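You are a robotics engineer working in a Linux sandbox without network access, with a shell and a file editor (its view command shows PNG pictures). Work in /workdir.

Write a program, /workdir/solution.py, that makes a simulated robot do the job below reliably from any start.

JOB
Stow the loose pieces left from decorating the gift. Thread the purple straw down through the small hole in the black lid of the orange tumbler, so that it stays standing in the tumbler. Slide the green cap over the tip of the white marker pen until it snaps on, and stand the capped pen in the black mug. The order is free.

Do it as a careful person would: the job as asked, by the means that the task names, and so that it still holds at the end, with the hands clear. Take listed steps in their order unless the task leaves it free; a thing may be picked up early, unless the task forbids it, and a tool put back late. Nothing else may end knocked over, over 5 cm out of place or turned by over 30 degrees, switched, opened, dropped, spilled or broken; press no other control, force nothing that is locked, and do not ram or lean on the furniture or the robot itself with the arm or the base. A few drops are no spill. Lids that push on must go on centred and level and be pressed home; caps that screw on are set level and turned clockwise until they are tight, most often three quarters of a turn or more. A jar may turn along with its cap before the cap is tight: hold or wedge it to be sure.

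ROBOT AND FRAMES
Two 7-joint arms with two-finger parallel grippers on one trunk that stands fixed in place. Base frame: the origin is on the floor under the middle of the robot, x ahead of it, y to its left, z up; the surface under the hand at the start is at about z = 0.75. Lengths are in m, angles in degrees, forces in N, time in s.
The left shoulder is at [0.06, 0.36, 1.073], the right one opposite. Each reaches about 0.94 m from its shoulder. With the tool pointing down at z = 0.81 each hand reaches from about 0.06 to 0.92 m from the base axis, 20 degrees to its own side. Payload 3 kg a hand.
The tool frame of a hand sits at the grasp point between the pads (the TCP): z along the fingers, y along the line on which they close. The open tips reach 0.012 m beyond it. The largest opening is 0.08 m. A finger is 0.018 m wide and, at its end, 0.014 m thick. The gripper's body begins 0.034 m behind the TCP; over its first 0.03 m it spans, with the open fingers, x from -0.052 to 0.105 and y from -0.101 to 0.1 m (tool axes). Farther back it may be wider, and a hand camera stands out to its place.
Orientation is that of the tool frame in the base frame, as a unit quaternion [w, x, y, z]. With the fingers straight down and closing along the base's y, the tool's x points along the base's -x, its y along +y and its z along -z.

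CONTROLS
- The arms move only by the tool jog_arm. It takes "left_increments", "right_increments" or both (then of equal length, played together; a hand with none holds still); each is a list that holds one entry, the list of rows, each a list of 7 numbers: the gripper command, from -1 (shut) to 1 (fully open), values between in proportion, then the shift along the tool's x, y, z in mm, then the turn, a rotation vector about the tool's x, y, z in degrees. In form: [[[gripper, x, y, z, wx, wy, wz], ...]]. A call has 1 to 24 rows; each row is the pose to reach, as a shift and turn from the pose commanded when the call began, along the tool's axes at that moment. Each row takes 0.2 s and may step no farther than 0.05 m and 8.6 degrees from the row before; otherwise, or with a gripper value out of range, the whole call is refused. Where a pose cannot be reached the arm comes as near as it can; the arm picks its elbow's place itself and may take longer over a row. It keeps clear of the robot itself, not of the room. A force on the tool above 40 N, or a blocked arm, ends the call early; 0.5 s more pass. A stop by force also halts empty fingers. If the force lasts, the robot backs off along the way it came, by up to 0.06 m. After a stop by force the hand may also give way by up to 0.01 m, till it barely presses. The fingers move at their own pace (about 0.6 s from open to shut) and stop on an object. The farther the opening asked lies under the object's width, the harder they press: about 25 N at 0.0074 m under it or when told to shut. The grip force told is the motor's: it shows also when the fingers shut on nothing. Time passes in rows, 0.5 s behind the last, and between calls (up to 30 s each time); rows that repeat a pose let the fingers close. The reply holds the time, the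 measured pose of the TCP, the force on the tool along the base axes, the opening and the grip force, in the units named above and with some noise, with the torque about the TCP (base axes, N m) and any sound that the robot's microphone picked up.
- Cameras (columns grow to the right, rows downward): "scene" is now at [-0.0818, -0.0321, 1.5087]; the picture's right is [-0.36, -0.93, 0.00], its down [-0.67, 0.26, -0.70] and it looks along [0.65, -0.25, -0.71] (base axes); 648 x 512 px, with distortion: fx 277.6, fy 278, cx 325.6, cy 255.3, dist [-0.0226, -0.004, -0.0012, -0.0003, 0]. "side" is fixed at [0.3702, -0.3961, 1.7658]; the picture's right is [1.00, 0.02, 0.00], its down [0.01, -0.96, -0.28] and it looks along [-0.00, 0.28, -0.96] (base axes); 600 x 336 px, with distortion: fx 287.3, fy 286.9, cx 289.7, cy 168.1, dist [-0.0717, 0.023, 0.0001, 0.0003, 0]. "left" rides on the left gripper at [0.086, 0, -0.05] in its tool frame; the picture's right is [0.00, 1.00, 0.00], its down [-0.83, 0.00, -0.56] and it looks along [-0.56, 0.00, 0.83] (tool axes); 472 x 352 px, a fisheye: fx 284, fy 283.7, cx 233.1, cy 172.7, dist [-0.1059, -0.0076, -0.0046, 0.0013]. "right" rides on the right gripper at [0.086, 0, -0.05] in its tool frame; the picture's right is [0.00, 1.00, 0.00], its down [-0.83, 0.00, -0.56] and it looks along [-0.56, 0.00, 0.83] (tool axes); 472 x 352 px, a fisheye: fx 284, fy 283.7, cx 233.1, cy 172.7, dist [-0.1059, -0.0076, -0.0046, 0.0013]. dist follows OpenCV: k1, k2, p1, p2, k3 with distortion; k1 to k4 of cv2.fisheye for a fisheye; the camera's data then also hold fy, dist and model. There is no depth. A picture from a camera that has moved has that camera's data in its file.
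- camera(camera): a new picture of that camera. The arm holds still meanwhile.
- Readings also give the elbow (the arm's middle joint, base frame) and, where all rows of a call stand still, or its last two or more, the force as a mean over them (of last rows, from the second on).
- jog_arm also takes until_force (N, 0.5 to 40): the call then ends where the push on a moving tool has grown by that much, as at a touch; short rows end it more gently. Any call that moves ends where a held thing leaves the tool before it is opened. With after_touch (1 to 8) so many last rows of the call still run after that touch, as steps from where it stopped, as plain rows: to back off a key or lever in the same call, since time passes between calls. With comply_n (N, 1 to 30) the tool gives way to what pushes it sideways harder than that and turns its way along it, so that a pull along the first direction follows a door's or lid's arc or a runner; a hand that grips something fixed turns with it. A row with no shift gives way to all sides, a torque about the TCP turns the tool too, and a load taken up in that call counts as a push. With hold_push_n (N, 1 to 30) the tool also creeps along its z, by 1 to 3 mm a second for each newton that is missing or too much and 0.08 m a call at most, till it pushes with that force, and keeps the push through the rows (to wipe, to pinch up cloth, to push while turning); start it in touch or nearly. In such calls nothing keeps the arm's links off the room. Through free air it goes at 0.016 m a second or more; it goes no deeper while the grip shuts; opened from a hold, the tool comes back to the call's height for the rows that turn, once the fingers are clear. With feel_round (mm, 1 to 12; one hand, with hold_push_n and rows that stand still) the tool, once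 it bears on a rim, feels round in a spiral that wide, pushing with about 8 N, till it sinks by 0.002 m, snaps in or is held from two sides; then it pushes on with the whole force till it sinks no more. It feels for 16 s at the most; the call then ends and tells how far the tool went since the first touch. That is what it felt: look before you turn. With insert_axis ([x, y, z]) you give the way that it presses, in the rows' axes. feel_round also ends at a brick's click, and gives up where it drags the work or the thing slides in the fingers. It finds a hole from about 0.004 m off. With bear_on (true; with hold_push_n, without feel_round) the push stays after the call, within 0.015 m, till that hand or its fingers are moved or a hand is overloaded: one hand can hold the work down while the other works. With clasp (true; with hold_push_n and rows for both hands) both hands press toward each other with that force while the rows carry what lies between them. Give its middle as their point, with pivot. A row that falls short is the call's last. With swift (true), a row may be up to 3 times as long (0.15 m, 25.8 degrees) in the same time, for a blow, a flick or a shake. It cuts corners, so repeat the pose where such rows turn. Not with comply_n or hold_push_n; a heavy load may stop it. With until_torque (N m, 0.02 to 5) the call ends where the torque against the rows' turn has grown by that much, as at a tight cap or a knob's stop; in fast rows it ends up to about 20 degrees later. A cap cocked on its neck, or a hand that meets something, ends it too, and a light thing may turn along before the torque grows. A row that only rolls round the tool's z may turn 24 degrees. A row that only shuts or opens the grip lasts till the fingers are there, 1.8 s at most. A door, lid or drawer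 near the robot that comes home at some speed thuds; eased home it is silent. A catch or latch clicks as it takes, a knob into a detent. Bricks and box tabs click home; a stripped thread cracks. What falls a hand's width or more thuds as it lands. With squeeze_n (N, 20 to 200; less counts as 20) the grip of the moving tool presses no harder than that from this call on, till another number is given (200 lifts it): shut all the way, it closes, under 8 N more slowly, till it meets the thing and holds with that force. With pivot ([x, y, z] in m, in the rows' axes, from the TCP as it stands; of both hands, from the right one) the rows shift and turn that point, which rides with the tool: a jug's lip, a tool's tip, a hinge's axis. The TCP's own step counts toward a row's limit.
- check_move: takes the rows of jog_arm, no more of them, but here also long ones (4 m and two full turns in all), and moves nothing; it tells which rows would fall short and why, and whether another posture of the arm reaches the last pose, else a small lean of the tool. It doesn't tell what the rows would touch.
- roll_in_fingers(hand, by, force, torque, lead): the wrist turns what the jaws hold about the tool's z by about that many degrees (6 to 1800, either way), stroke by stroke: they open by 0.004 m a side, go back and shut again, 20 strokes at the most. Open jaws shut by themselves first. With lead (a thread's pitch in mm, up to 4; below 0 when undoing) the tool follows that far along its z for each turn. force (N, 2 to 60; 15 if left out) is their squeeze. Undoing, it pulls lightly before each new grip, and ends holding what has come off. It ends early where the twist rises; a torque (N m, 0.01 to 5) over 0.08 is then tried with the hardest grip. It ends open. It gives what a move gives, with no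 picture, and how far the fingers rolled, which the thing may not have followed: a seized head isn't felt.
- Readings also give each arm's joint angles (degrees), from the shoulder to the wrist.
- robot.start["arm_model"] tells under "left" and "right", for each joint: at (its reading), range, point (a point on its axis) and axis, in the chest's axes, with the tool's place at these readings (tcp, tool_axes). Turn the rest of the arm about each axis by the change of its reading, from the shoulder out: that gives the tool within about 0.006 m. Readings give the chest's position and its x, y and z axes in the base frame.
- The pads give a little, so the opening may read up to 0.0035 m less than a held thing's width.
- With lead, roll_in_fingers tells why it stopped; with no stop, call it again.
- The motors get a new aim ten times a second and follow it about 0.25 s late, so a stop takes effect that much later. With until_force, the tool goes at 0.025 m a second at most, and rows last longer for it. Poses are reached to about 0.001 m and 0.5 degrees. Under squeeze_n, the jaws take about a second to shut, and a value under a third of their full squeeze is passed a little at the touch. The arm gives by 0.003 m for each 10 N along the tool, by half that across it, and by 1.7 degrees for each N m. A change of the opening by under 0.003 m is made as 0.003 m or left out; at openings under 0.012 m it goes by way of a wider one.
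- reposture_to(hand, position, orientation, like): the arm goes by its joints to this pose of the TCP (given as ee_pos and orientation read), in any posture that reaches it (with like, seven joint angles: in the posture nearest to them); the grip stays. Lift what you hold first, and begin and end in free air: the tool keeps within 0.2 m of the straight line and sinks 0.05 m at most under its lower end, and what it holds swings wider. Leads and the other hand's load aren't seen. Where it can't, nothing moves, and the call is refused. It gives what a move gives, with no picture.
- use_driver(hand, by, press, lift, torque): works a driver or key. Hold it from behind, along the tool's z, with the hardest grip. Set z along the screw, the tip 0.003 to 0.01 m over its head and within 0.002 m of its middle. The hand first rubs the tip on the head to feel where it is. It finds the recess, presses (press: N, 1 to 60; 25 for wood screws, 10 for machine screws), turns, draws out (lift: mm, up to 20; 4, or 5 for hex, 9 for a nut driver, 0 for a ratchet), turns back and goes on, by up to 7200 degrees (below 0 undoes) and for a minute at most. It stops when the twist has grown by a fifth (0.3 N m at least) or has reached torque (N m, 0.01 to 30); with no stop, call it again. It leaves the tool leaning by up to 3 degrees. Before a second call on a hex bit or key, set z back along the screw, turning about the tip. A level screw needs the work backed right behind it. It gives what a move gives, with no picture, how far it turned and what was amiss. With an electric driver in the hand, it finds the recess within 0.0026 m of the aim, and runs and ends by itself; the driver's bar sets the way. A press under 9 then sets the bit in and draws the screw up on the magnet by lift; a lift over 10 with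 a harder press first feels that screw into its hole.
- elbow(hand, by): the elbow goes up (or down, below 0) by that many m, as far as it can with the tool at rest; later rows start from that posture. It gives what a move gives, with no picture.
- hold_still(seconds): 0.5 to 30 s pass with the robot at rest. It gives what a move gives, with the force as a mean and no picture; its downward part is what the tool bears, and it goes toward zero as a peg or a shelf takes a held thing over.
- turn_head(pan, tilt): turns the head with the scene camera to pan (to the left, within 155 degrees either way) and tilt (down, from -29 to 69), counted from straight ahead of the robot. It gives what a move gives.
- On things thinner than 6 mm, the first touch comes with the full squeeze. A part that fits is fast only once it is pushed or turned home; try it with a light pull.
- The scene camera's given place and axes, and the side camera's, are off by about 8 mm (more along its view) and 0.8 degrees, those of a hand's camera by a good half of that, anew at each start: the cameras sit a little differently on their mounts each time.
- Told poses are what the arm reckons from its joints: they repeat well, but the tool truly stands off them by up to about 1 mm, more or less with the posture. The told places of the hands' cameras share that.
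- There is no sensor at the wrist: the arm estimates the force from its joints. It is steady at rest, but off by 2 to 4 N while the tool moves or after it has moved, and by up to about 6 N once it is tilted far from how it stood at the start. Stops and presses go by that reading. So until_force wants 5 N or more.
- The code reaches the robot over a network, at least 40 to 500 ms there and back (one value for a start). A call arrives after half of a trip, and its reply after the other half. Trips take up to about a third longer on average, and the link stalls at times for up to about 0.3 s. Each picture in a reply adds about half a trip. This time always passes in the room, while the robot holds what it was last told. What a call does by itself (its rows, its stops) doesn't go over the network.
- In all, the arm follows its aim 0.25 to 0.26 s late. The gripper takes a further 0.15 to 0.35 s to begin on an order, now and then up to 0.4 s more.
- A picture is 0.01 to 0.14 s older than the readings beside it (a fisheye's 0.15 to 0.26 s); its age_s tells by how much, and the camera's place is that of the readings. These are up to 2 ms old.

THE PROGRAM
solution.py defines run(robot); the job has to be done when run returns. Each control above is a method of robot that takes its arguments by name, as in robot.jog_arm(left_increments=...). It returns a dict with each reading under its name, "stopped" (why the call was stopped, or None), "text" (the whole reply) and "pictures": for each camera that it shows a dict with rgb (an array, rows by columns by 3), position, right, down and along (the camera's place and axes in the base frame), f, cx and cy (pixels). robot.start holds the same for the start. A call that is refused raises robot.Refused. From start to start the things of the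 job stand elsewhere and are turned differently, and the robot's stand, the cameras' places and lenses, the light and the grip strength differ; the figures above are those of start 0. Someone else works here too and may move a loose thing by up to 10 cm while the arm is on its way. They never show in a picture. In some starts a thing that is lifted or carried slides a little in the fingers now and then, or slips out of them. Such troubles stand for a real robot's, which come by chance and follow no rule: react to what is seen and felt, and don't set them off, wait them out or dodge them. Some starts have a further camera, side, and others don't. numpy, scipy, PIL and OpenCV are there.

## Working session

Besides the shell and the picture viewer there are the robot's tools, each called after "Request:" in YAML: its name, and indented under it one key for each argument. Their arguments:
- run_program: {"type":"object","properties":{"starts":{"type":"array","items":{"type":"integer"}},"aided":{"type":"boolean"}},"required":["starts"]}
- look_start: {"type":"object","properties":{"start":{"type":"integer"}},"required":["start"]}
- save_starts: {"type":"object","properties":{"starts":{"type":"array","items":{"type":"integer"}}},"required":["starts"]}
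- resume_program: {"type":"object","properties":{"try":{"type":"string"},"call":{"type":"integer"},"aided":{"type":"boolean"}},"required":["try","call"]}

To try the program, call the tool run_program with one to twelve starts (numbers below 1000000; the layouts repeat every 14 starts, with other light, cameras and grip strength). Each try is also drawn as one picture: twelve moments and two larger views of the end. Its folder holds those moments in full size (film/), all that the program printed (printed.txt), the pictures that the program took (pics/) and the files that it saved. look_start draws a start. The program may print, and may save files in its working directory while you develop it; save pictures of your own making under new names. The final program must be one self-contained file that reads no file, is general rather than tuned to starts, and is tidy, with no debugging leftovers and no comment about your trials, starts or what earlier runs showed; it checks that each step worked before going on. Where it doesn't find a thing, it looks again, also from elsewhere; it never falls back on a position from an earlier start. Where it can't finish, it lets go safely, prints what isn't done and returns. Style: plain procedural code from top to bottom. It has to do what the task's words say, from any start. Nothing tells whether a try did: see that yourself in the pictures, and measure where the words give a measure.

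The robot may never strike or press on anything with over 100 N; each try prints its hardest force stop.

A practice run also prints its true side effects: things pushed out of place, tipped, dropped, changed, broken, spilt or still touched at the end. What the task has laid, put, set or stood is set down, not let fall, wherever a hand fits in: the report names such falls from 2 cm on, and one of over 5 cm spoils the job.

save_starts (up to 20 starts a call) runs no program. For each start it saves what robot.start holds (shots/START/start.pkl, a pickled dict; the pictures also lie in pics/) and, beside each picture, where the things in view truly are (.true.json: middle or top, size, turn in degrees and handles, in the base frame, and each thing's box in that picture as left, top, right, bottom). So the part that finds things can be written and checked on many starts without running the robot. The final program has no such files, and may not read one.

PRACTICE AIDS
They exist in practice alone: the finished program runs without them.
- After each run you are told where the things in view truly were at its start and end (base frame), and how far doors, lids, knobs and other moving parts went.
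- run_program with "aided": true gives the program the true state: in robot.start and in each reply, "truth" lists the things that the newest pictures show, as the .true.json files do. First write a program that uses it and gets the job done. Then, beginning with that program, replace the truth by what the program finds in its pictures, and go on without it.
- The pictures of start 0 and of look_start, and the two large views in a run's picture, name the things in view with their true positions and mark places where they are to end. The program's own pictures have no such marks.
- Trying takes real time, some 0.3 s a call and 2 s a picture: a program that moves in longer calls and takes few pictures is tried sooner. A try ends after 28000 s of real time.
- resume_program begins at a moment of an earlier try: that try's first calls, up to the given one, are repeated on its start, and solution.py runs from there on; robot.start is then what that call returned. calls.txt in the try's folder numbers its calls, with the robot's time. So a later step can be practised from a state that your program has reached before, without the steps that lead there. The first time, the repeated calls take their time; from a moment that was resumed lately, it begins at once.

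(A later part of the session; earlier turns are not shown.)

Request:
run_program:
  starts: [0,1,2,4,6,7,9,10]
  aided: true

```text
start 0: the program ran to its end; ended at 230 s after 133 calls; force stops 1, the hardest at 40 N; side effects: none; picture: runs/010_start0/film.png
truly, at the start (base frame, m): straw middle [0.422, -0.481, 0.754], turned -157.0 degrees; straw hole top [0.45, -0.1, 0.754], turned -100.0 degrees; marker pen middle [0.399, 0.129, 0.758], turned 1.0 degrees; mug top [0.583, 0.191, 0.757], turned -89.0 degrees; mug middle [0.583, 0.173, 0.797], turned -89.0 degrees; candy corn plush toy middle [0.753, 0.142, 0.894]; tumbler lid middle [0.45, -0.1, 0.92], turned -90.0 degrees; wooden gift tag middle [0.59, 0.325, 0.752], turned -82.0 degrees; black bath bomb box middle [0.748, 0.102, 0.804], turned -79.0 degrees; pouch of peanut butter cups middle [0.655, -0.275, 0.847], turned -112.0 degrees; wooden gift tag middle [0.67, 0.35, 0.752], turned -140.0 degrees; halloween tumbler middle [0.45, -0.1, 0.836], turned -90.0 degrees; marker cap middle [0.417, 0.16, 0.773], turned -90.0 degrees; navy box lid middle [0.856, 0.116, 0.862], turned -78.0 degrees; navy gift box middle [0.856, 0.116, 0.816], turned -78.0 degrees; bath bomb box flap middle [0.773, -0.022, 0.803], turned to 0.0 degrees (shut 0.0, open 150.0)
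truly, at the end (base frame, m): straw middle [0.449, -0.101, 0.869], turned -169.0 degrees; straw hole top [0.45, -0.1, 0.754], turned -100.0 degrees; marker pen middle [0.582, 0.189, 0.816], turned -133.0 degrees; marker cap middle [0.582, 0.189, 0.868], turned -153.0 degrees; wooden gift tag middle [0.59, 0.325, 0.752], turned -82.0 degrees; pouch of peanut butter cups middle [0.655, -0.275, 0.847], turned -112.0 degrees; tumbler lid middle [0.45, -0.1, 0.92], turned -90.0 degrees; mug middle [0.583, 0.173, 0.797], turned -89.0 degrees; halloween tumbler middle [0.45, -0.1, 0.836], turned -90.0 degrees; wooden gift tag middle [0.67, 0.35, 0.752], turned -140.0 degrees; boo basket middle [0.715, 0.61, 0.846], turned -87.0 degrees; wrapped peanut butter cup middle [0.664, -0.646, 0.762], turned 70.0 degrees; wrapped peanut butter cup middle [0.648, -0.687, 0.762], turned 110.0 degrees; pouch of crispy chocolates middle [0.8, -0.365, 0.845], turned -102.0 degrees; candy bowl middle [0.68, -0.675, 0.781], turned -90.0 degrees; candy jar lid middle [0.8, -0.55, 0.862], turned -90.0 degrees
truly, parts that move: bath bomb box flap turns from 0 (shut) to 150 (open) degrees: 0 at the start, 0 to 0 on the way, 0 at the end

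start 1: the program ran to its end; ended at 260 s after 132 calls; force stops 0; side effects: none; picture: runs/010_start1/film.png
truly, at the start (base frame, m): straw middle [0.337, -0.282, 0.754], turned 67.0 degrees; straw hole top [0.45, -0.05, 0.754], turned -100.0 degrees; marker pen middle [0.399, 0.179, 0.758], turned 1.0 degrees; mug top [0.577, 0.131, 0.757], turned -148.0 degrees; tumbler lid middle [0.45, -0.05, 0.92], turned -90.0 degrees; pouch of peanut butter cups middle [0.655, -0.225, 0.847], turned -112.0 degrees; candy corn plush toy middle [0.753, 0.192, 0.894]; halloween tumbler middle [0.45, -0.05, 0.836], turned -90.0 degrees; wooden gift tag middle [0.59, 0.375, 0.752], turned -82.0 degrees; mug middle [0.562, 0.121, 0.797], turned -148.0 degrees; wooden gift tag middle [0.67, 0.4, 0.752], turned -140.0 degrees; black bath bomb box middle [0.748, 0.152, 0.804], turned -79.0 degrees; marker cap middle [0.417, 0.21, 0.773], turned -90.0 degrees; navy box lid middle [0.856, 0.166, 0.862], turned -78.0 degrees; pouch of crispy chocolates middle [0.8, -0.315, 0.845], turned -102.0 degrees; navy gift box middle [0.856, 0.166, 0.816], turned -78.0 degrees
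truly, at the end (base frame, m): straw middle [0.45, -0.049, 0.869], turned 62.0 degrees; straw hole top [0.45, -0.05, 0.754], turned -100.0 degrees; marker pen middle [0.577, 0.13, 0.816], turned -50.0 degrees; mug top [0.577, 0.131, 0.757], turned -148.0 degrees; wooden gift tag middle [0.59, 0.375, 0.752], turned -82.0 degrees; pouch of peanut butter cups middle [0.655, -0.225, 0.847], turned -112.0 degrees; wooden gift tag middle [0.67, 0.4, 0.752], turned -140.0 degrees; marker cap middle [0.577, 0.13, 0.868], turned -70.0 degrees; tumbler lid middle [0.45, -0.05, 0.92], turned -90.0 degrees; wrapped peanut butter cup middle [0.664, -0.596, 0.762], turned 70.0 degrees; mug middle [0.562, 0.121, 0.797], turned -148.0 degrees; wrapped peanut butter cup middle [0.648, -0.637, 0.762], turned 110.0 degrees; candy bowl middle [0.68, -0.625, 0.781], turned -90.0 degrees; halloween tumbler middle [0.45, -0.05, 0.836], turned -90.0 degrees; wrapped peanut butter cup middle [0.702, -0.6, 0.762], turned 30.0 degrees; wrapped peanut butter cup middle [0.683, -0.629, 0.762], turned -90.0 degrees
truly, parts that move: bath bomb box flap turns from 0 (shut) to 150 (open) degrees: 0 at the start, 0 to 0 on the way, 0 at the end

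start 2: the program crashed; ended at 116 s after 62 calls; force stops 0; side effects: marker/cap is still touched; picture: runs/010_start2/film.png
truly, at the start (base frame, m): straw middle [0.37, -0.263, 0.754], turned 73.0 degrees; straw hole top [0.45, 0.0, 0.754], turned -100.0 degrees; marker pen middle [0.399, 0.229, 0.758], turned 1.0 degrees; mug top [0.558, 0.226, 0.757], turned -160.0 degrees; tumbler lid middle [0.45, 0.0, 0.92], turned -90.0 degrees; pouch of peanut butter cups middle [0.655, -0.175, 0.847], turned -112.0 degrees; halloween tumbler middle [0.45, 0.0, 0.836], turned -90.0 degrees; candy corn plush toy middle [0.753, 0.242, 0.894]; mug middle [0.541, 0.22, 0.797], turned -160.0 degrees; black bath bomb box middle [0.748, 0.202, 0.804], turned -79.0 degrees; navy box lid middle [0.856, 0.216, 0.862], turned -78.0 degrees; marker cap middle [0.417, 0.26, 0.773], turned -90.0 degrees; pouch of crispy chocolates middle [0.8, -0.265, 0.845], turned -102.0 degrees; wooden gift tag middle [0.59, 0.425, 0.752], turned -82.0 degrees; wooden gift tag middle [0.67, 0.45, 0.752], turned -140.0 degrees; bath bomb box flap middle [0.773, 0.078, 0.803], turned to 0.0 degrees (shut 0.0, open 150.0)
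truly, at the end (base frame, m): straw middle [0.37, -0.263, 0.754], turned 73.0 degrees; straw hole top [0.45, 0.0, 0.754], turned -100.0 degrees; marker pen middle [0.476, 0.302, 0.758], turned -90.0 degrees; mug top [0.558, 0.226, 0.757], turned -160.0 degrees; marker cap middle [0.402, 0.797, 0.987], turned 82.0 degrees; wrapped peanut butter cup middle [0.664, -0.546, 0.762], turned 70.0 degrees; wrapped peanut butter cup middle [0.648, -0.587, 0.762], turned 110.0 degrees; boo basket middle [0.715, 0.71, 0.846], turned -87.0 degrees; candy bowl middle [0.68, -0.575, 0.781], turned -90.0 degrees; pouch of peanut butter cups middle [0.655, -0.175, 0.847], turned -112.0 degrees; wrapped peanut butter cup middle [0.683, -0.579, 0.762], turned -90.0 degrees; wrapped peanut butter cup middle [0.702, -0.55, 0.762], turned 30.0 degrees; wrapped peanut butter cup middle [0.691, -0.609, 0.762], turned -50.0 degrees; candy jar lid middle [0.8, -0.45, 0.862], turned -90.0 degrees; wrapped peanut butter cup middle [0.714, -0.585, 0.762], turned -10.0 degrees; tumbler lid middle [0.45, 0.0, 0.92], turned -90.0 degrees
truly, parts that move: bath bomb box flap turns from 0 (shut) to 150 (open) degrees: 0 at the start, 0 to 0 on the way, 0 at the end
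Setback: the right hand didn't get through: out of reach
Setback: the right hand didn't get through: out of reach
Setback: the right hand didn't get through: out of reach
Setback: the right hand didn't get through: out of reach
Traceback (most recent call last):
  File "solution.py", line 1192, in run
    try: _run(p)
         ~~~~^^^
  File "solution.py", line 1153, in run
    if attempt(robot, job):
       ~~~~~~~^^^^^^^^^^^^
  File "solution.py", line 1120, in attempt
    step(robot)
    ~~~~^^^^^^^
  File "solution.py", line 961, in stow_pen
    take_cap(robot)
    ~~~~~~~~^^^^^^^
  File "solution.py", line 897, in take_cap
    fetch(robot, "left", "capped pen" if state["capped"] else "cap")
    ~~~~~^^^^^^^^^^^^^^^^^^^^^^^^^^^^^^^^^^^^^^^^^^^^^^^^^^^^^^^^^^^
  File "solution.py", line 736, in fetch
    lay_down(robot, taker)
    ~~~~~~~~^^^^^^^^^^^^^^
  File "solution.py", line 706, in lay_down
    lines[..., 2] = TABLE + 0.01
    ~~~~~^^^^^^^^
IndexError: index 2 is out of bounds for axis 0 with size 0

start 4: the program ran to its end; ended at 377 s after 192 calls; force stops 0; side effects: peanut pouch tipped; crispy pouch tipped; peanut pouch was pushed out of place; treat tub was pushed out of place; picture: runs/010_start4/film.png
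truly, at the start (base frame, m): straw middle [0.398, -0.238, 0.754], turned 29.0 degrees; straw hole top [0.4, 0.0, 0.754], turned -100.0 degrees; marker pen middle [0.349, 0.229, 0.758], turned 1.0 degrees; mug top [0.503, 0.285, 0.757], turned -105.0 degrees; pouch of peanut butter cups middle [0.605, -0.175, 0.847], turned -112.0 degrees; tumbler lid middle [0.4, 0.0, 0.92], turned -90.0 degrees; mug middle [0.498, 0.268, 0.797], turned -105.0 degrees; candy corn plush toy middle [0.703, 0.242, 0.894]; pouch of crispy chocolates middle [0.75, -0.265, 0.845], turned -102.0 degrees; halloween tumbler middle [0.4, 0.0, 0.836], turned -90.0 degrees; wooden gift tag middle [0.54, 0.425, 0.752], turned -82.0 degrees; marker cap middle [0.367, 0.26, 0.773], turned -90.0 degrees; wooden gift tag middle [0.62, 0.45, 0.752], turned -140.0 degrees; black bath bomb box middle [0.698, 0.202, 0.804], turned -79.0 degrees; navy box lid middle [0.806, 0.216, 0.862], turned -78.0 degrees; bath bomb box flap middle [0.723, 0.078, 0.803], turned to 0.0 degrees (shut 0.0, open 150.0)
truly, at the end (base frame, m): straw middle [0.4, 0.001, 0.869], turned -121.0 degrees; straw hole top [0.4, 0.0, 0.754], turned -100.0 degrees; marker pen middle [0.503, 0.285, 0.816], turned -135.0 degrees; marker cap middle [0.503, 0.285, 0.868], turned -161.0 degrees; mug middle [0.498, 0.268, 0.797], turned -105.0 degrees; wooden gift tag middle [0.54, 0.425, 0.752], turned -82.0 degrees; wooden gift tag middle [0.62, 0.45, 0.752], turned -140.0 degrees; wrapped peanut butter cup middle [0.614, -0.546, 0.762], turned 70.0 degrees; wrapped peanut butter cup middle [0.598, -0.587, 0.762], turned 110.0 degrees; candy bowl middle [0.63, -0.575, 0.781], turned -90.0 degrees; wrapped peanut butter cup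 middle [0.633, -0.579, 0.762], turned -90.0 degrees; wrapped peanut butter cup middle [0.652, -0.55, 0.762], turned 30.0 degrees; candy jar lid middle [0.75, -0.45, 0.862], turned -90.0 degrees; wrapped peanut butter cup middle [0.641, -0.609, 0.762], turned -50.0 degrees; wrapped peanut butter cup middle [0.664, -0.585, 0.762], turned -10.0 degrees; candy jar middle [0.75, -0.45, 0.807], turned -90.0 degrees
truly, parts that move: bath bomb box flap turns from 0 (shut) to 150 (open) degrees: 0 at the start, 0 to 0 on the way, 0 at the end
Setback: the cap can't be made out in the fingers

start 6: the program ran to its end; ended at 247 s after 122 calls; force stops 0; side effects: none; picture: runs/010_start6/film.png
truly, at the start (base frame, m): straw middle [0.378, -0.274, 0.754], turned 35.0 degrees; straw hole top [0.4, 0.0, 0.754], turned -100.0 degrees; marker pen middle [0.349, 0.229, 0.758], turned 1.0 degrees; mug top [0.502, 0.318, 0.757], turned -139.0 degrees; tumbler lid middle [0.4, 0.0, 0.92], turned -90.0 degrees; mug middle [0.489, 0.306, 0.797], turned -139.0 degrees; pouch of peanut butter cups middle [0.605, -0.175, 0.847], turned -112.0 degrees; halloween tumbler middle [0.4, 0.0, 0.836], turned -90.0 degrees; marker cap middle [0.367, 0.26, 0.773], turned -90.0 degrees; candy corn plush toy middle [0.703, 0.242, 0.894]; wooden gift tag middle [0.54, 0.425, 0.752], turned -82.0 degrees; black bath bomb box middle [0.698, 0.202, 0.804], turned -79.0 degrees; wooden gift tag middle [0.62, 0.45, 0.752], turned -140.0 degrees; pouch of crispy chocolates middle [0.75, -0.265, 0.845], turned -102.0 degrees; navy box lid middle [0.806, 0.216, 0.862], turned -78.0 degrees; bath bomb box flap middle [0.723, 0.078, 0.803], turned to 0.0 degrees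 (shut 0.0, open 150.0)
truly, at the end (base frame, m): straw middle [0.4, -0.001, 0.869], turned -136.0 degrees; straw hole top [0.4, 0.0, 0.754], turned -100.0 degrees; marker pen middle [0.501, 0.318, 0.816], turned -98.0 degrees; mug top [0.502, 0.318, 0.757], turned -139.0 degrees; marker cap middle [0.501, 0.318, 0.868], turned -110.0 degrees; mug middle [0.489, 0.306, 0.797], turned -139.0 degrees; wooden gift tag middle [0.54, 0.425, 0.752], turned -82.0 degrees; wooden gift tag middle [0.62, 0.45, 0.752], turned -140.0 degrees; wrapped peanut butter cup middle [0.614, -0.546, 0.762], turned 70.0 degrees; wrapped peanut butter cup middle [0.598, -0.587, 0.762], turned 110.0 degrees; candy bowl middle [0.63, -0.575, 0.781], turned -90.0 degrees; pouch of peanut butter cups middle [0.605, -0.175, 0.847], turned -112.0 degrees; wrapped peanut butter cup middle [0.633, -0.579, 0.762], turned -90.0 degrees; wrapped peanut butter cup middle [0.652, -0.55, 0.762], turned 30.0 degrees; candy jar lid middle [0.75, -0.45, 0.862], turned -90.0 degrees; wrapped peanut butter cup middle [0.641, -0.609, 0.762], turned -50.0 degrees
truly, parts that move: bath bomb box flap turns from 0 (shut) to 150 (open) degrees: 0 at the start, 0 to 0 on the way, 0 at the end

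start 7: the program ran to its end; ended at 225 s after 156 calls; force stops 0; side effects: none; picture: runs/010_start7/film.png
truly, at the start (base frame, m): straw middle [0.329, -0.304, 0.754], turned 166.0 degrees; straw hole top [0.4, -0.05, 0.754], turned -100.0 degrees; marker pen middle [0.349, 0.179, 0.758], turned 1.0 degrees; mug top [0.503, 0.217, 0.757], turned 156.0 degrees; pouch of peanut butter cups middle [0.605, -0.225, 0.847], turned -112.0 degrees; candy corn plush toy middle [0.703, 0.192, 0.894]; mug middle [0.487, 0.224, 0.797], turned 156.0 degrees; tumbler lid middle [0.4, -0.05, 0.92], turned -90.0 degrees; black bath bomb box middle [0.698, 0.152, 0.804], turned -79.0 degrees; navy box lid middle [0.806, 0.166, 0.862], turned -78.0 degrees; halloween tumbler middle [0.4, -0.05, 0.836], turned -90.0 degrees; pouch of crispy chocolates middle [0.75, -0.315, 0.845], turned -102.0 degrees; wooden gift tag middle [0.54, 0.375, 0.752], turned -82.0 degrees; wooden gift tag middle [0.62, 0.4, 0.752], turned -140.0 degrees; navy gift box middle [0.806, 0.166, 0.816], turned -78.0 degrees; bath bomb box flap middle [0.723, 0.028, 0.803], turned to 0.0 degrees (shut 0.0, open 150.0)
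truly, at the end (base frame, m): straw middle [0.4, -0.05, 0.869], turned 57.0 degrees; straw hole top [0.4, -0.05, 0.754], turned -100.0 degrees; marker pen middle [0.504, 0.216, 0.816], turned -91.0 degrees; mug top [0.503, 0.217, 0.757], turned 156.0 degrees; marker cap middle [0.504, 0.216, 0.868], turned -110.0 degrees; wooden gift tag middle [0.54, 0.375, 0.752], turned -82.0 degrees; mug middle [0.487, 0.224, 0.797], turned 156.0 degrees; pouch of peanut butter cups middle [0.605, -0.225, 0.847], turned -112.0 degrees; wooden gift tag middle [0.62, 0.4, 0.752], turned -140.0 degrees; wrapped peanut butter cup middle [0.614, -0.596, 0.762], turned 70.0 degrees; wrapped peanut butter cup middle [0.598, -0.637, 0.762], turned 110.0 degrees; candy bowl middle [0.63, -0.625, 0.781], turned -90.0 degrees; candy jar lid middle [0.75, -0.5, 0.862], turned -90.0 degrees; tumbler lid middle [0.4, -0.05, 0.92], turned -90.0 degrees; wrapped peanut butter cup middle [0.652, -0.6, 0.762], turned 30.0 degrees; wrapped peanut butter cup middle [0.633, -0.629, 0.762], turned -90.0 degrees
truly, parts that move: bath bomb box flap turns from 0 (shut) to 150 (open) degrees: 0 at the start, 0 to 0 on the way, 0 at the end
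Setback: no hand can get at the straw

start 9: the program ran to its end; ended at 250 s after 137 calls; force stops 0; side effects: none; picture: runs/010_start9/film.png
truly, at the start (base frame, m): straw middle [0.383, -0.418, 0.754], turned 141.0 degrees; straw hole top [0.45, 0.0, 0.754], turned -100.0 degrees; marker pen middle [0.399, 0.229, 0.758], turned 1.0 degrees; mug top [0.538, 0.177, 0.757], turned -65.0 degrees; candy corn plush toy middle [0.753, 0.242, 0.894]; pouch of peanut butter cups middle [0.655, -0.175, 0.847], turned -112.0 degrees; mug middle [0.546, 0.161, 0.797], turned -65.0 degrees; pouch of crispy chocolates middle [0.8, -0.265, 0.845], turned -102.0 degrees; black bath bomb box middle [0.748, 0.202, 0.804], turned -79.0 degrees; marker cap middle [0.417, 0.26, 0.773], turned -90.0 degrees; navy box lid middle [0.856, 0.216, 0.862], turned -78.0 degrees; wooden gift tag middle [0.59, 0.425, 0.752], turned -82.0 degrees; candy jar lid middle [0.8, -0.45, 0.862], turned -90.0 degrees; tumbler lid middle [0.45, 0.0, 0.92], turned -90.0 degrees; wooden gift tag middle [0.67, 0.45, 0.752], turned -140.0 degrees; bath bomb box flap middle [0.773, 0.078, 0.803], turned to 0.0 degrees (shut 0.0, open 150.0)
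truly, at the end (base frame, m): straw middle [0.45, 0.0, 0.869], turned 74.0 degrees; straw hole top [0.45, 0.0, 0.754], turned -100.0 degrees; marker pen middle [0.539, 0.177, 0.816], turned -51.0 degrees; mug top [0.538, 0.177, 0.757], turned -65.0 degrees; wooden gift tag middle [0.59, 0.425, 0.752], turned -82.0 degrees; marker cap middle [0.539, 0.177, 0.868], turned -17.0 degrees; mug middle [0.546, 0.161, 0.797], turned -65.0 degrees; wooden gift tag middle [0.67, 0.45, 0.752], turned -140.0 degrees; wrapped peanut butter cup middle [0.664, -0.546, 0.762], turned 70.0 degrees; wrapped peanut butter cup middle [0.648, -0.587, 0.762], turned 110.0 degrees; candy bowl middle [0.68, -0.575, 0.781], turned -90.0 degrees; pouch of peanut butter cups middle [0.655, -0.175, 0.847], turned -112.0 degrees; wrapped peanut butter cup middle [0.683, -0.579, 0.762], turned -90.0 degrees; wrapped peanut butter cup middle [0.702, -0.55, 0.762], turned 30.0 degrees; wrapped peanut butter cup middle [0.691, -0.609, 0.762], turned -50.0 degrees; candy jar lid middle [0.8, -0.45, 0.862], turned -90.0 degrees
truly, parts that move: bath bomb box flap turns from 0 (shut) to 150 (open) degrees: 0 at the start, 0 to 0 on the way, 0 at the end

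start 10: the program ran to its end; ended at 193 s after 110 calls; force stops 2, the hardest at 40 N; side effects: none; picture: runs/010_start10/film.png
truly, at the start (base frame, m): straw middle [0.503, -0.404, 0.754], turned -30.0 degrees; straw hole top [0.5, -0.05, 0.754], turned -100.0 degrees; marker pen middle [0.449, 0.179, 0.758], turned 1.0 degrees; mug top [0.577, 0.178, 0.757], turned -19.0 degrees; mug middle [0.594, 0.172, 0.797], turned -19.0 degrees; tumbler lid middle [0.5, -0.05, 0.92], turned -90.0 degrees; halloween tumbler middle [0.5, -0.05, 0.836], turned -90.0 degrees; marker cap middle [0.467, 0.21, 0.773], turned -90.0 degrees; candy corn plush toy middle [0.803, 0.192, 0.894]; pouch of peanut butter cups middle [0.705, -0.225, 0.847], turned -112.0 degrees; black bath bomb box middle [0.798, 0.152, 0.804], turned -79.0 degrees; wooden gift tag middle [0.64, 0.375, 0.752], turned -82.0 degrees; navy box lid middle [0.906, 0.166, 0.862], turned -78.0 degrees; wooden gift tag middle [0.72, 0.4, 0.752], turned -140.0 degrees; pouch of crispy chocolates middle [0.85, -0.315, 0.845], turned -102.0 degrees
truly, at the end (base frame, m): straw middle [0.5, -0.05, 0.869], turned 130.0 degrees; straw hole top [0.5, -0.05, 0.754], turned -100.0 degrees; marker pen middle [0.432, 0.298, 0.758], turned 0.0 degrees; mug top [0.577, 0.178, 0.757], turned -19.0 degrees; marker cap middle [0.432, 0.45, 0.773], turned -90.0 degrees; wooden gift tag middle [0.64, 0.375, 0.752], turned -82.0 degrees; mug middle [0.594, 0.172, 0.797], turned -19.0 degrees; tumbler lid middle [0.5, -0.05, 0.92], turned -90.0 degrees; pouch of peanut butter cups middle [0.705, -0.225, 0.847], turned -112.0 degrees; wooden gift tag middle [0.72, 0.4, 0.752], turned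 -140.0 degrees; halloween tumbler middle [0.5, -0.05, 0.836], turned -90.0 degrees; wrapped peanut butter cup middle [0.714, -0.596, 0.762], turned 70.0 degrees; wrapped peanut butter cup middle [0.698, -0.637, 0.762], turned 110.0 degrees; candy bowl middle [0.73, -0.625, 0.781], turned -90.0 degrees; wrapped peanut butter cup middle [0.733, -0.629, 0.762], turned -90.0 degrees; wrapped peanut butter cup middle [0.753, -0.599, 0.762], turned 30.0 degrees
truly, parts that move: bath bomb box flap turns from 0 (shut) to 150 (open) degrees: 0 at the start, 0 to 0 on the way, 0 at the end
Setback: the right hand didn't get through: out of reach
Setback: the right hand didn't get through: out of reach
Setback: the right hand didn't get through: out of reach
Setback: the right hand didn't get through: out of reach
Setback: the right hand didn't get through: out of reach
Setback: the right hand didn't get through: out of reach
Setback: the right hand didn't get through: out of reach
Setback: the right hand didn't get through: out of reach
Setback: the right hand didn't get through: out of reach
Setback: the right hand didn't get through: out of reach
Setback: the right hand didn't get through: out of reach
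Setback: the right hand didn't get through: out of reach
Not done: the capped pen is not in the mug
```

```bash
cd /workdir && cat > lv.sh <<'E'
#!/bin/bash
# lv.sh run from to : compact full log between call numbers
awk -v a=$2 -v b=$3 '/^  #[0-9]+/{n=substr($1,2)+0} n>=a&&n<=b' runs/$1/log.txt | sed "s/array(//g; s/np.float64//g; s/'name': //g; s/'play.*'shares'/ sh/; s/stopped in row/row/; s/{'until_force': /{uf /; s/  */ /g; s/, /,/g" | cut -c1-${4:-190}
E
chmod +x lv.sh; grep -n "40 N\|stopped" runs/010_start0/log.txt | cut -c1-250; echo; ./lv.sh 010_start10 20 50
```

```text
33:  #27 49.2 r 7 [0.4004, 0.1045, 0.7623] F [-1.7, 0.2, 1.6] gap 0.0358 [104  53 -49 115  61  43 105] {'until_force': 7} {'stopped': 'stopped in row 6 (right hand): the force on the tool changed'}
80:  #58 98.0 l 24 [0.5823, 0.1905, 0.8979] F [-2.1, -0.2, 1.2] gap 0.0167 [ 26  16  -8 126   2  40 -28] {'until_force': 7} {'stopped': 'stopped in row 23 (left hand): the force on the tool changed'}
81:tail [0.5829 0.1907 0.7587] stopped in row 23 (left hand): the force on the tool changed by as much as was asked; the commanded pose now lies on the row's line, as far along as the tool got
105:  #78 130.0 r 7 [0.3492, -0.5121, 0.7625] F [0.3, -1.9, -0.8] gap 0.0364 [-25  16   0 165   9  -1 107] {'until_force': 7} {'stopped': 'stopped in row 6 (right hand): the force on the tool passed ', 'stops so far': '1, the hardest at 40 N'}
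106:  #79 131.6 r 3 [0.3492, -0.5122, 0.7623] F [0.1, -1.7, -0.3] gap 0.0067 [-25  16   0 165   9  -1 107]  {'stops so far': '1, the hardest at 40 N'}
107:  #80 134.3 r 11 [0.3485, -0.5124, 0.9898] F [-0.2, -1.0, -2.5] gap 0.0067 [-30 -34   2 164   2  50 112]  {'stops so far': '1, the hardest at 40 N'}
110:  #81 137.7 r 8 [0.4902, -0.3499, 0.9898] F [-1.9, -1.3, -0.2] gap 0.0067 [-10 -14  11 147   3  47  89]  {'stops so far': '1, the hardest at 40 N'}
111:  #82 140.1 r 8 [0.4901, -0.3503, 0.8214] F [0.5, -1.3, -1.5] gap 0.0067 [-10  11  10 150  -7  18  97]  {'stops so far': '1, the hardest at 40 N'}
112:  #83 145.4 r 24 [0.4898, -0.3502, 0.764] F [-0.9, -2.3, 0.2] gap 0.0067 [ -6  22   5 148 -12  10 100] {'until_force': 7} {'stops so far': '1, the hardest at 40 N'}
113:  #84 146.5 r 4 [0.4905, -0.3502, 0.7625] F [-2.0, -2.0, -0.3] gap 0.0067 [ -6  22   5 148 -12  10 100] {'until_force': 7} {'stopped': 'stopped in row 3 (right hand): the force on the tool changed', 'stops so far': '1, the hardest at 40 N'}
114:  #85 148.1 r 3 [0.4907, -0.3502, 0.7626] F [-1.7, -2.0, -0.6] gap 0.0396 [ -6  22   5 148 -12  10 100]  {'stops so far': '1, the hardest at 40 N'}
115:  #86 150.9 r 11 [0.4906, -0.3507, 0.9898] F [-0.5, 0.4, -1.6] gap 0.0396 [ -9 -14  10 147   3  47  89]  {'stops so far': '1, the hardest at 40 N'}
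116:  #87 154.2 r 14 [0.4882, -0.2721, 0.9981] F [-0.1, -2.1, -1.9] gap 0.0396 [  0   0  10 127   4  76   8]  {'stops so far': '1, the hardest at 40 N'}
120:  #89 158.1 r 14 [0.4897, -0.3666, 0.99] F [-1.7, 1.2, -0.1] gap 0.0356 [  0 -14  -4 147   8  47 -98]  {'stops so far': '1, the hardest at 40 N'}
121:  #90 160.1 r 7 [0.4897, -0.3661, 0.8469] F [-1.1, -0.8, -0.1] gap 0.0356 [   2    7   -3  150   18   24 -107]  {'stops so far': '1, the hardest at 40 N'}
124:  #92 161.3 r 2 [0.4902, -0.3662, 0.822] F [-1.2, -2.3, 0.9] gap 0.0356 [   1   11   -2  149   21   21 -110]  {'stops so far': '1, the hardest at 40 N'}
125:  #93 164.3 r 12 [0.4901, -0.3659, 0.7697] F [-1.1, 0.6, -0.1] gap 0.0356 [  -2   21    3  147   27   14 -116] {'until_force': 7} {'stops so far': '1, the hardest at 40 N'}
126:  #94 165.9 r 7 [0.4904, -0.3656, 0.7632] F [-1.6, -0.2, -0.4] gap 0.0356 [  -2   22    4  146   27   13 -116] {'until_force': 7} {'stopped': 'stopped in row 5 (right hand): the force on the tool changed', 'stops so far': '1, the hardest at 40 N'
127:  #95 167.5 r 3 [0.4904, -0.3656, 0.7632] F [-1.6, -0.2, -0.5] gap 0.0067 [  -2   22    4  146   27   13 -116]  {'stops so far': '1, the hardest at 40 N'}
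128:  #96 170.4 r 11 [0.489, -0.3659, 0.9899] F [-1.0, -1.1, -1.7] gap 0.0067 [  0 -14  -3 147   9  48 -99]  {'stops so far': '1, the hardest at 40 N'}
129:  #97 175.8 r 24 [0.4504, -0.3803, 1.0477] F [-1.2, 0.0, -1.2] gap 0.0067 [-25 -28  21 149  12  58  70]  {'stops so far': '1, the hardest at 40 N'}
130:  #98 176.7 r 2 [0.449, -0.3806, 1.0495] F [1.6, 0.6, -1.5] gap 0.0067 [-27 -29  23 149  12  59  77]  {'stops so far': '1, the hardest at 40 N'}
131:  #99 179.9 r 13 [0.4493, -0.2506, 1.1692] F [-0.7, -4.4, -1.7] gap 0.0067 [-11 -20  -4 145  75  97  53]  {'stops so far': '1, the hardest at 40 N'}
132:  #100 181.8 r 7 [0.4482, -0.1092, 1.1633] F [-0.1, -3.2, -1.7] gap 0.0067 [ -3 -22  11 148  92  82  55]  {'stops so far': '1, the hardest at 40 N'}
133:  #101 185.0 l 13 [0.3787, -0.0135, 1.0796] F [-0.1, -0.9, 2.2] gap 0.0599 [ 43 -18   6 143   4  37  -3]  {'stops so far': '1, the hardest at 40 N'}
135:  #103 187.7 l 10 [0.4895, 0.0065, 1.0798] F [-1.5, -1.5, 3.5] gap 0.0599 [ 47  -1 -12 121  21  57 -86]  {'stops so far': '1, the hardest at 40 N'}
138:  #105 190.3 r 6 [0.4487, -0.1104, 1.1443] F [-0.4, -4.2, 1.0] gap 0.0067 [ -3 -20  11 148  92  82  52] {'until_force': 7} {'stops so far': '1, the hardest at 40 N'}
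139:  #106 191.4 l 2 [0.4893, 0.0066, 1.0868] F [-1.0, -1.3, 0.9] gap 0.0599 [ 47  -2 -12 120  21  58 -86]  {'stops so far': '1, the hardest at 40 N'}
141:  #108 194.1 l 10 [0.3791, -0.0129, 1.0871] F [0.2, -0.7, 2.8] gap 0.0599 [ 45 -19   4 142   3  38  -2]  {'stops so far': '1, the hardest at 40 N'}
144:  #110 196.5 r 4 [0.4487, -0.1106, 1.1399] F [-0.9, -3.6, 1.0] gap 0.0067 [ -3 -20  11 148  92  82  51] {'until_force': 7} {'stops so far': '1, the hardest at 40 N'}
145:  #111 197.5 r 2 [0.4492, -0.1097, 1.1401] F [-1.5, -4.2, 0.3] gap 0.0067 [ -3 -20  11 148  92  82  51] {'until_force': 7} {'stops so far': '1, the hardest at 40 N'}
146:  #112 198.4 r 2 [0.4478, -0.11, 1.1401] F [-0.7, -4.0, -0.4] gap 0.0067 [ -3 -20  11 149  92  82  51] {'until_force': 7} {'stops so far': '1, the hardest at 40 N'}
147:  #113 199.4 r 2 [0.4478, -0.11, 1.1401] F [-0.8, -4.0, -0.5] gap 0.0067 [ -3 -20  11 149  92  82  51] {'until_force': 7} {'stops so far': '1, the hardest at 40 N'}
148:  #114 200.4 r 2 [0.4488, -0.1103, 1.1401] F [-1.6, -4.5, -0.3] gap 0.0067 [ -3 -20  11 148  92  82  51] {'until_force': 7} {'stops so far': '1, the hardest at 40 N'}
150:  #115 203.6 r 13 [0.4486, -0.1105, 1.1222] F [-1.0, -3.2, -0.7] gap 0.0067 [ -3 -18  11 149  92  82  49] {'until_force': 6} {'stops so far': '1, the hardest at 40 N'}
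153:  #117 207.4 r 15 [0.4481, -0.1096, 1.0569] F [0.1, -2.2, -1.0] gap 0.0067 [ -3  -9  12 150  94  80  39] {'until_force': 7} {'stops so far': '1, the hardest at 40 N'}
156:  #119 212.2 r 20 [0.4492, -0.1099, 0.9635] F [-1.4, -3.0, 1.0] gap 0.0067 [ -2   6  11 149  95  79  25] {'until_force': 7} {'stops so far': '1, the hardest at 40 N'}
158:  #120 213.6 r 3 [0.4492, -0.1099, 0.9634] F [-1.5, -3.2, 1.2] gap 0.0238 [ -2   6  11 149  95  79  25]  {'stops so far': '1, the hardest at 40 N'}
159:  #121 215.5 r 7 [0.4483, -0.18, 0.9715] F [-0.3, -2.1, -1.0] gap 0.0238 [ -8   4   6 150  85  84  26]  {'stops so far': '1, the hardest at 40 N'}
160:  #122 217.1 r 5 [0.4483, -0.1798, 1.0495] F [-2.0, -3.8, -2.0] gap 0.0238 [ -8  -9   5 151  84  87  37]  {'stops so far': '1, the hardest at 40 N'}
161:  #123 218.1 l 2 [0.3792, -0.0129, 1.0871] F [-1.0, -0.2, 2.8] gap 0.0599 [ 45 -19   4 142   3  38  -2]  {'stops so far': '1, the hardest at 40 N'}
163:  #125 221.1 l 10 [0.4898, 0.0066, 1.0866] F [-1.1, -0.1, 3.3] gap 0.0599 [ 49  -2 -14 120  21  58 -86]  {'stops so far': '1, the hardest at 40 N'}
166:  #127 225.4 l 16 [0.4101, 0.4205, 0.989] F [-1.0, -2.9, 2.0] gap 0.0599 [  7 -29 -18 159 -11  49  -2]  {'stops so far': '1, the hardest at 40 N'}
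167:  #128 229.6 r 18 [0.4087, -0.4201, 0.9895] F [0.3, 1.0, -0.2] gap 0.0238 [-22 -29  14 160   9  48 -16]  {'stops so far': '1, the hardest at 40 N'}

 #20 35.1 r 16 [0.4461,0.1763,0.9983] F [-1.5,1.5,0.9] gap 0.0799 [32 35 23 81 6 81 51] 
 #21 camera right idx 22 [('traw',[0.503,-0.404,0.754],-30.0,0),(' pen',[0.449,0.179,0.758],1.0,90),(' cap',[0.411,0.476,0.976],-90.0,0)]
 check right hand would fall short: row 7,8,9,10 (row 7: joint 7 at its end (1 is at the shoulder); short by 0.001 m and 50.0 degrees; another posture of 
 check every row is in reach
grasp pen right 78 21 [0.4501 0.1314 0.762 ] -105.17423679935628 8.147792899408284 [ 4.7 13.9 20.1 13.4 17.6 22.4 20.1 21.7 24.8 21.7 23.7 25.9 24.3 24.1 25.9 23.8 25.5 26.1 27.4 25.4 24. ]
 #22 37.3 l 3 [0.4104,0.4312,0.9902] F [1.2,-0.2,0.2] gap 0.0176 [ -5 -28 -7 159 -4 48 -8] 
 #23 40.2 r 12 [0.4503,0.1319,0.9899] F [0.4,1.0,-1.2] gap 0.0362 [ 24 21 30 106 -12 56 -15] 
 #24 42.2 r 7 [0.4503,0.1319,0.8473] F [0.9,0.7,-0.4] gap 0.0362 [ 28 34 25 109 -21 41 -10] 
 #25 camera right idx 28 [('traw',[0.503,-0.404,0.754],-30.0,0),(' pen',[0.449,0.179,0.758],1.0,90),(' cap',[0.412,0.431,0.976],-90.0,0)]
closer [0.0007 0.0006 0. ] [0.9187]
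 #26 43.4 r 2 [0.4504,0.1325,0.8225] F [-0.1,1.4,-0.3] gap 0.0362 [ 29 37 23 108 -22 39 -9] 
 #27 46.4 r 12 [0.4508,0.1324,0.7703] F [-0.9,1.9,-0.8] gap 0.0362 [ 31 43 20 107 -25 35 -8] {uf 7} 
 #28 47.9 r 7 [0.451,0.1323,0.7624] F [-0.6,1.7,-1.0] gap 0.0362 [ 32 44 20 106 -25 34 -7] {uf 7} {'stopped': 'row 6 (right hand): the force on the tool passed ','stops so far': '1,the harde
 #29 49.5 r 3 [0.451,0.1323,0.7624] F [-0.7,1.6,-1.1] gap 0.0155 [ 32 44 20 106 -25 34 -7] {'stops so far': '1,the hardest at 40 N'}
 #30 52.2 r 11 [0.4513,0.1324,0.9896] F [-0.3,1.5,0.3] gap 0.0155 [ 25 21 30 106 -12 57 -15] {'stops so far': '1,the hardest at 40 N'}
 check every row is in reach
lay {'pen','origin': [0.0124,0. ,0.0039]),'axis': [-1. ,0. ,-0.0029])} [0.43 0.25 0.762] -90.00000000000001 1.7224071995901449
 #31 57.5 l 5 [0.4095,0.5507,1.0302] F [0.4,-1.4,0.0] gap 0.0176 [-11 -24 -17 149 -9 54 -22] {'stops so far': '1,the hardest at 40 N'}
 #32 58.9 r 4 [0.4304,0.2502,0.99] F [-0.2,1.0,-2.3] gap 0.0155 [ 36 38 30 81 -20 66 -21] {'stops so far': '1,the hardest at 40 N'}
 #33 61.0 r 8 [0.4307,0.25,0.8221] F [-0.9,0.3,-0.2] gap 0.0155 [ 39 51 25 85 -25 51 -18] {'stops so far': '1,the hardest at 40 N'}
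 #34 66.4 r 24 [0.4303,0.2503,0.7644] F [0.1,2.1,-0.5] gap 0.0155 [ 40 57 23 82 -27 47 -17] {uf 7} {'stops so far': '1,the hardest at 40 N'}
 #35 67.7 r 4 [0.4305,0.2502,0.7625] F [0.4,2.3,-0.2] gap 0.0155 [ 41 57 23 82 -27 46 -17] {uf 7} {'stopped': 'row 4 (right hand): the force on the tool changed','stops so far': '1,the harde
 #36 69.3 r 3 [0.4305,0.2501,0.7625] F [0.1,2.1,-0.4] gap 0.0405 [ 41 57 23 82 -27 46 -17] {'stops so far': '1,the hardest at 40 N'}
 #37 72.0 r 11 [0.4306,0.2498,0.99] F [-1.5,1.2,-1.2] gap 0.0405 [ 37 37 29 81 -19 66 -21] {'stops so far': '1,the hardest at 40 N'}
 #38 73.2 l 3 [0.4097,0.5966,1.0302] F [0.8,-1.5,-0.3] gap 0.0176 [-13 -20 -21 145 -9 54 -27] {'stops so far': '1,the hardest at 40 N'}
 #39 76.3 r 14 [0.4281,0.2937,0.9979] F [-0.4,0.3,-2.1] gap 0.0405 [ 50 66 20 27 1 101 57] {'right hand out of reach,approached as far as the arm can': 'row 13 (row 13: the arm is stretched;
Setback: the right hand didn't get through: out of reach
 #40 hold_still {'seconds': 1} [49.5,65.6,20.5,26.8,1.3,100.9,56.7]
 #41 78.7 r 4 [0.4266,0.2918,1.006] F [-0.2,0.9,-1.2] gap 0.0405 [ 50 68 21 22 1 104 57] {'right hand out of reach,approached as far as the arm can': 'row 1 (row 1: the arm is stretched; sho
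Setback: the right hand didn't get through: out of reach
 #42 79.7 r 2 [0.4275,0.2916,1.0044] F [0.0,1.2,-0.4] gap 0.0405 [ 50 66 20 26 1 102 58] {'right hand out of reach,approached as far as the arm can': 'row 1 (row 1: the arm is stretched; sho
Setback: the right hand didn't get through: out of reach
 #43 hold_still {'seconds': 1} [49.7,65.6,20.5,25.8,1.2,102.0,57.5]
 #44 82.0 r 3 [0.426,0.29,1.0151] F [-0.5,1.9,0.3] gap 0.0405 [ 49 64 21 28 1 102 58] {'right hand out of reach,approached as far as the arm can': 'row 1 (row 1: the arm is stretched; short 
Setback: the right hand didn't get through: out of reach
 #45 82.9 r 2 [0.4259,0.2918,1.0062] F [-0.5,2.6,-0.1] gap 0.0405 [ 50 66 21 26 1 102 59] {'right hand out of reach,approached as far as the arm can': 'row 1 (row 1: the arm is stretched; sh
Setback: the right hand didn't get through: out of reach
 #46 hold_still {'seconds': 1} [49.5,65.5,20.9,25.7,1.3,102.2,59.2]
 #47 85.2 r 3 [0.4249,0.2898,1.016] F [-0.8,2.9,-0.3] gap 0.0405 [ 50 65 21 25 1 103 60] {'right hand out of reach,approached as far as the arm can': 'row 1 (row 1: the arm is stretched; sho
Setback: the right hand didn't get through: out of reach
 #48 86.0 r 2 [0.4251,0.2914,1.0066] F [-1.8,3.4,-0.7] gap 0.0405 [ 50 65 21 26 2 102 60] {'right hand out of reach,approached as far as the arm can': 'row 1 (row 1: the arm is stretched; sh
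Setback: the right hand didn't get through: out of reach
 #49 hold_still {'seconds': 1} [49.6,65.4,20.7,25.8,1.5,102.4,60.2]
 #50 88.3 r 3 [0.4244,0.2896,1.0169] F [-1.0,2.9,-0.5] gap 0.0405 [ 50 64 21 26 2 103 60] {'right hand out of reach,approached as far as the arm can': 'row 1 (row 1: the arm is stretched; sh
Setback: the right hand didn't get through: out of reach
```

```bash
cd /workdir && ./lv.sh 010_start2 19 62 170
```

```text
 #19 35.2 l 8 [0.4095,0.528,1.0302] F [0.8,-0.7,-0.8] gap 0.0174 [-11 -26 -14 151 -8 55 -19] 
 #20 39.5 r 18 [0.3964,0.2279,0.9988] F [-1.5,-1.0,-1.3] gap 0.0799 [40 37 21 77 8 80 56] 
 #21 camera right idx 22 [('traw',[0.37,-0.263,0.754],73.0,0),(' pen',[0.399,0.229,0.758],1.0,90),(' cap',[0.41,0.528,1.016],-90.0,0)]
 check right hand would fall short: row 7,8,9,10 (row 7: joint 7 at its end (1 is at the shoulder); short by 0.001 m and 58.0 degrees; another posture of 
 check every row is in reach
grasp pen right 78 21 [0.4007 0.183 0.762 ] -105.18807691663959 8.147792899408284 [ 4.6 11.3 16.8 12.3 14.4 17.6 16.3 15. 18.4 14.9 14.7 15.7 15.1 14.6 16. 15.4 15.9 14.8
 #22 42.1 l 3 [0.4095,0.4828,0.9897] F [0.7,0.6,0.8] gap 0.0174 [ -8 -25 -11 157 -7 48 -14] 
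 #23 45.2 r 12 [0.4002,0.1828,0.9903] F [-0.4,2.2,-0.4] gap 0.0363 [ 33 23 28 103 -12 57 -9] 
 #24 47.3 r 7 [0.3994,0.1829,0.8474] F [0.0,0.1,1.1] gap 0.0363 [ 37 36 23 106 -20 42 -5] 
 #25 camera right idx 28 [('traw',[0.37,-0.263,0.754],73.0,0),(' pen',[0.399,0.229,0.758],1.0,90),(' cap',[0.41,0.483,0.975],-90.0,0)]
closer [-0.0011 0.0002 0.0001] [0.8974]
 #26 48.8 r 2 [0.3987,0.1832,0.8221] F [-0.6,-0.9,-0.3] gap 0.0363 [ 38 38 22 106 -21 40 -4] 
 #27 51.9 r 12 [0.3986,0.1831,0.7705] F [-1.6,-0.7,-1.4] gap 0.0363 [ 39 44 19 104 -23 36 -2] {uf 7} 
 #28 53.8 r 7 [0.3988,0.1827,0.7623] F [0.4,-1.0,0.2] gap 0.0363 [ 40 45 19 104 -23 35 -2] {uf 7} {'stopped': 'row 6 (right hand): the force on the tool changed'}
 #29 55.5 r 3 [0.3989,0.1826,0.7625] F [1.0,-0.9,0.7] gap 0.0155 [ 40 45 19 104 -23 35 -2] 
 #30 58.4 r 11 [0.3988,0.1829,0.99] F [2.0,-1.1,-1.0] gap 0.0152 [ 33 22 28 103 -12 57 -9] 
 check every row is in reach
lay {'pen','origin': [ 0.0113,-0. ,0.0038]),'axis': [-1. ,0. ,0.0004])} [0.43 0.3 0.762] 180.0 4.456631573074795
 #31 63.3 l 5 [0.4093,0.6002,1.0301] F [1.2,-0.5,-0.8] gap 0.0174 [-14 -20 -20 145 -9 54 -28] 
 #32 66.5 r 12 [0.43,0.3005,0.9896] F [-0.6,0.2,0.0] gap 0.0152 [ 52 45 13 65 -10 71 65] 
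 #33 68.8 r 8 [0.4303,0.3001,0.8224] F [-1.3,-0.9,-0.4] gap 0.0152 [ 53 56 11 70 -11 55 66] 
 #34 74.3 r 24 [0.4302,0.3006,0.7635] F [-0.8,-0.6,1.1] gap 0.0152 [ 54 63 10 66 -12 52 66] {uf 7} 
 #35 75.7 r 4 [0.4304,0.301,0.7623] F [-0.7,-1.7,1.1] gap 0.0152 [ 54 63 10 66 -12 51 67] {uf 7} {'stopped': 'row 4 (right hand): the force on the tool changed'}
 #36 77.4 r 3 [0.4303,0.301,0.7623] F [-0.3,-2.1,1.2] gap 0.04 [ 54 63 10 66 -12 51 67] 
 #37 80.3 r 11 [0.4305,0.3013,0.9898] F [0.1,-0.9,-0.5] gap 0.04 [53 45 12 65 -9 71 65] 
 #38 81.6 r 5 [0.4549,0.3008,0.9939] F [-1.0,-0.2,-1.1] gap 0.04 [52 66 14 26 -2 96 59] {'right hand out of reach,approached as far as the arm can': 'row 3 (row 3: the ar
Setback: the right hand didn't get through: out of reach
 #39 hold_still {'seconds': 1} [52.5,65.6,13.8,25.8,-1.7,96.0,59.3]
 #40 84.2 r 4 [0.4544,0.2984,1.0028] F [0.0,1.6,-1.7] gap 0.04 [51 61 14 33 -1 93 59] {'right hand out of reach,approached as far as the arm can': 'row 1 (row 1: the arm 
Setback: the right hand didn't get through: out of reach
 #41 85.2 r 3 [0.4547,0.299,1.0034] F [-0.5,-1.2,-0.6] gap 0.04 [52 65 14 25 -1 97 59] {'right hand out of reach,approached as far as the arm can': 'row 1 (row 1: the arm
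Setback: the right hand didn't get through: out of reach
 #42 hold_still {'seconds': 1} [52.3,65.6,14.2,24.4,-1.4,97.3,59.2]
 #43 88.6 l 3 [0.4091,0.6003,1.0302] F [1.2,-1.4,-0.8] gap 0.04 [-14 -20 -20 145 -9 54 -28] 
 #44 89.5 r 3 [0.4536,0.2961,1.0133] F [-1.7,-2.6,-0.7] gap 0.04 [52 63 14 28 -1 96 59] {'right hand out of reach,approached as far as the arm can': 'row 1 (row 1: the ar
Setback: the right hand didn't get through: out of reach
 #45 94.4 r 19 [0.4089,-0.4199,0.992] F [-0.5,0.6,1.0] gap 0.04 [ 6 -30 -17 160 -11 49 -1] 
 #46 96.1 l 5 [0.406,0.6004,0.9991] F [0.1,0.3,0.0] gap 0.04 [-12 -5 -17 133 -14 73 -22] 
 #47 camera left idx 51 [('traw',[0.37,-0.263,0.754],73.0,0),(' pen',[0.476,0.302,0.758],-90.0,90),(' cap',[0.403,0.798,0.759],180.0,90)]
 #48 98.5 l 6 [0.3997,0.7993,0.9992] F [1.5,-0.2,0.1] gap 0.04 [-24 16 -25 109 -12 73 -44] 
 #49 camera left idx 53 [('traw',[0.37,-0.263,0.754],73.0,0),(' pen',[0.476,0.302,0.758],-90.0,90),(' cap',[0.403,0.798,0.759],180.0,90)]
 check every row is in reach
grasp cap left 35 7 [0.4037 0.7978 0.762 ] -91.03437561626669 6.0 [33.4 31.5 61.4 57. 33.4 32.5 39.4]
 #50 102.9 l 14 [0.4027,0.7985,0.9907] F [0.9,-0.5,-1.0] gap 0.0359 [-21 8 -32 123 6 51 33] 
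 #51 105.0 l 7 [0.4021,0.7986,0.8475] F [0.5,-1.9,0.9] gap 0.0359 [-25 24 -26 126 19 33 24] 
 #52 camera left idx 57 [('traw',[0.37,-0.263,0.754],73.0,0),(' pen',[0.476,0.302,0.758],-90.0,90),(' cap',[0.403,0.798,0.759],180.0,90)]
closer [0.0001 0.0022 0.0001] [1.]
 #53 106.4 l 2 [0.4027,0.8009,0.8228] F [0.3,0.2,-0.2] gap 0.0359 [-27 28 -24 125 21 31 23] 
 #54 109.5 l 12 [0.4032,0.8006,0.7707] F [-0.2,0.0,-0.3] gap 0.0359 [-30 35 -20 123 26 26 20] {uf 7} 
 #55 111.5 l 7 [0.4025,0.8009,0.7623] F [-0.3,0.2,-0.3] gap 0.0359 [-30 36 -19 122 26 25 19] {uf 7} {'stopped': 'row 7 (left hand): the force on the tool changed '}
 #56 113.2 l 3 [0.4026,0.8009,0.7623] F [-0.2,0.1,-0.3] gap 0.0166 [-30 36 -19 122 26 25 19] 
 #57 116.1 l 11 [0.4021,0.8004,0.9902] F [1.7,-1.3,-1.2] gap 0.0159 [-20 8 -33 122 6 50 34] 
```

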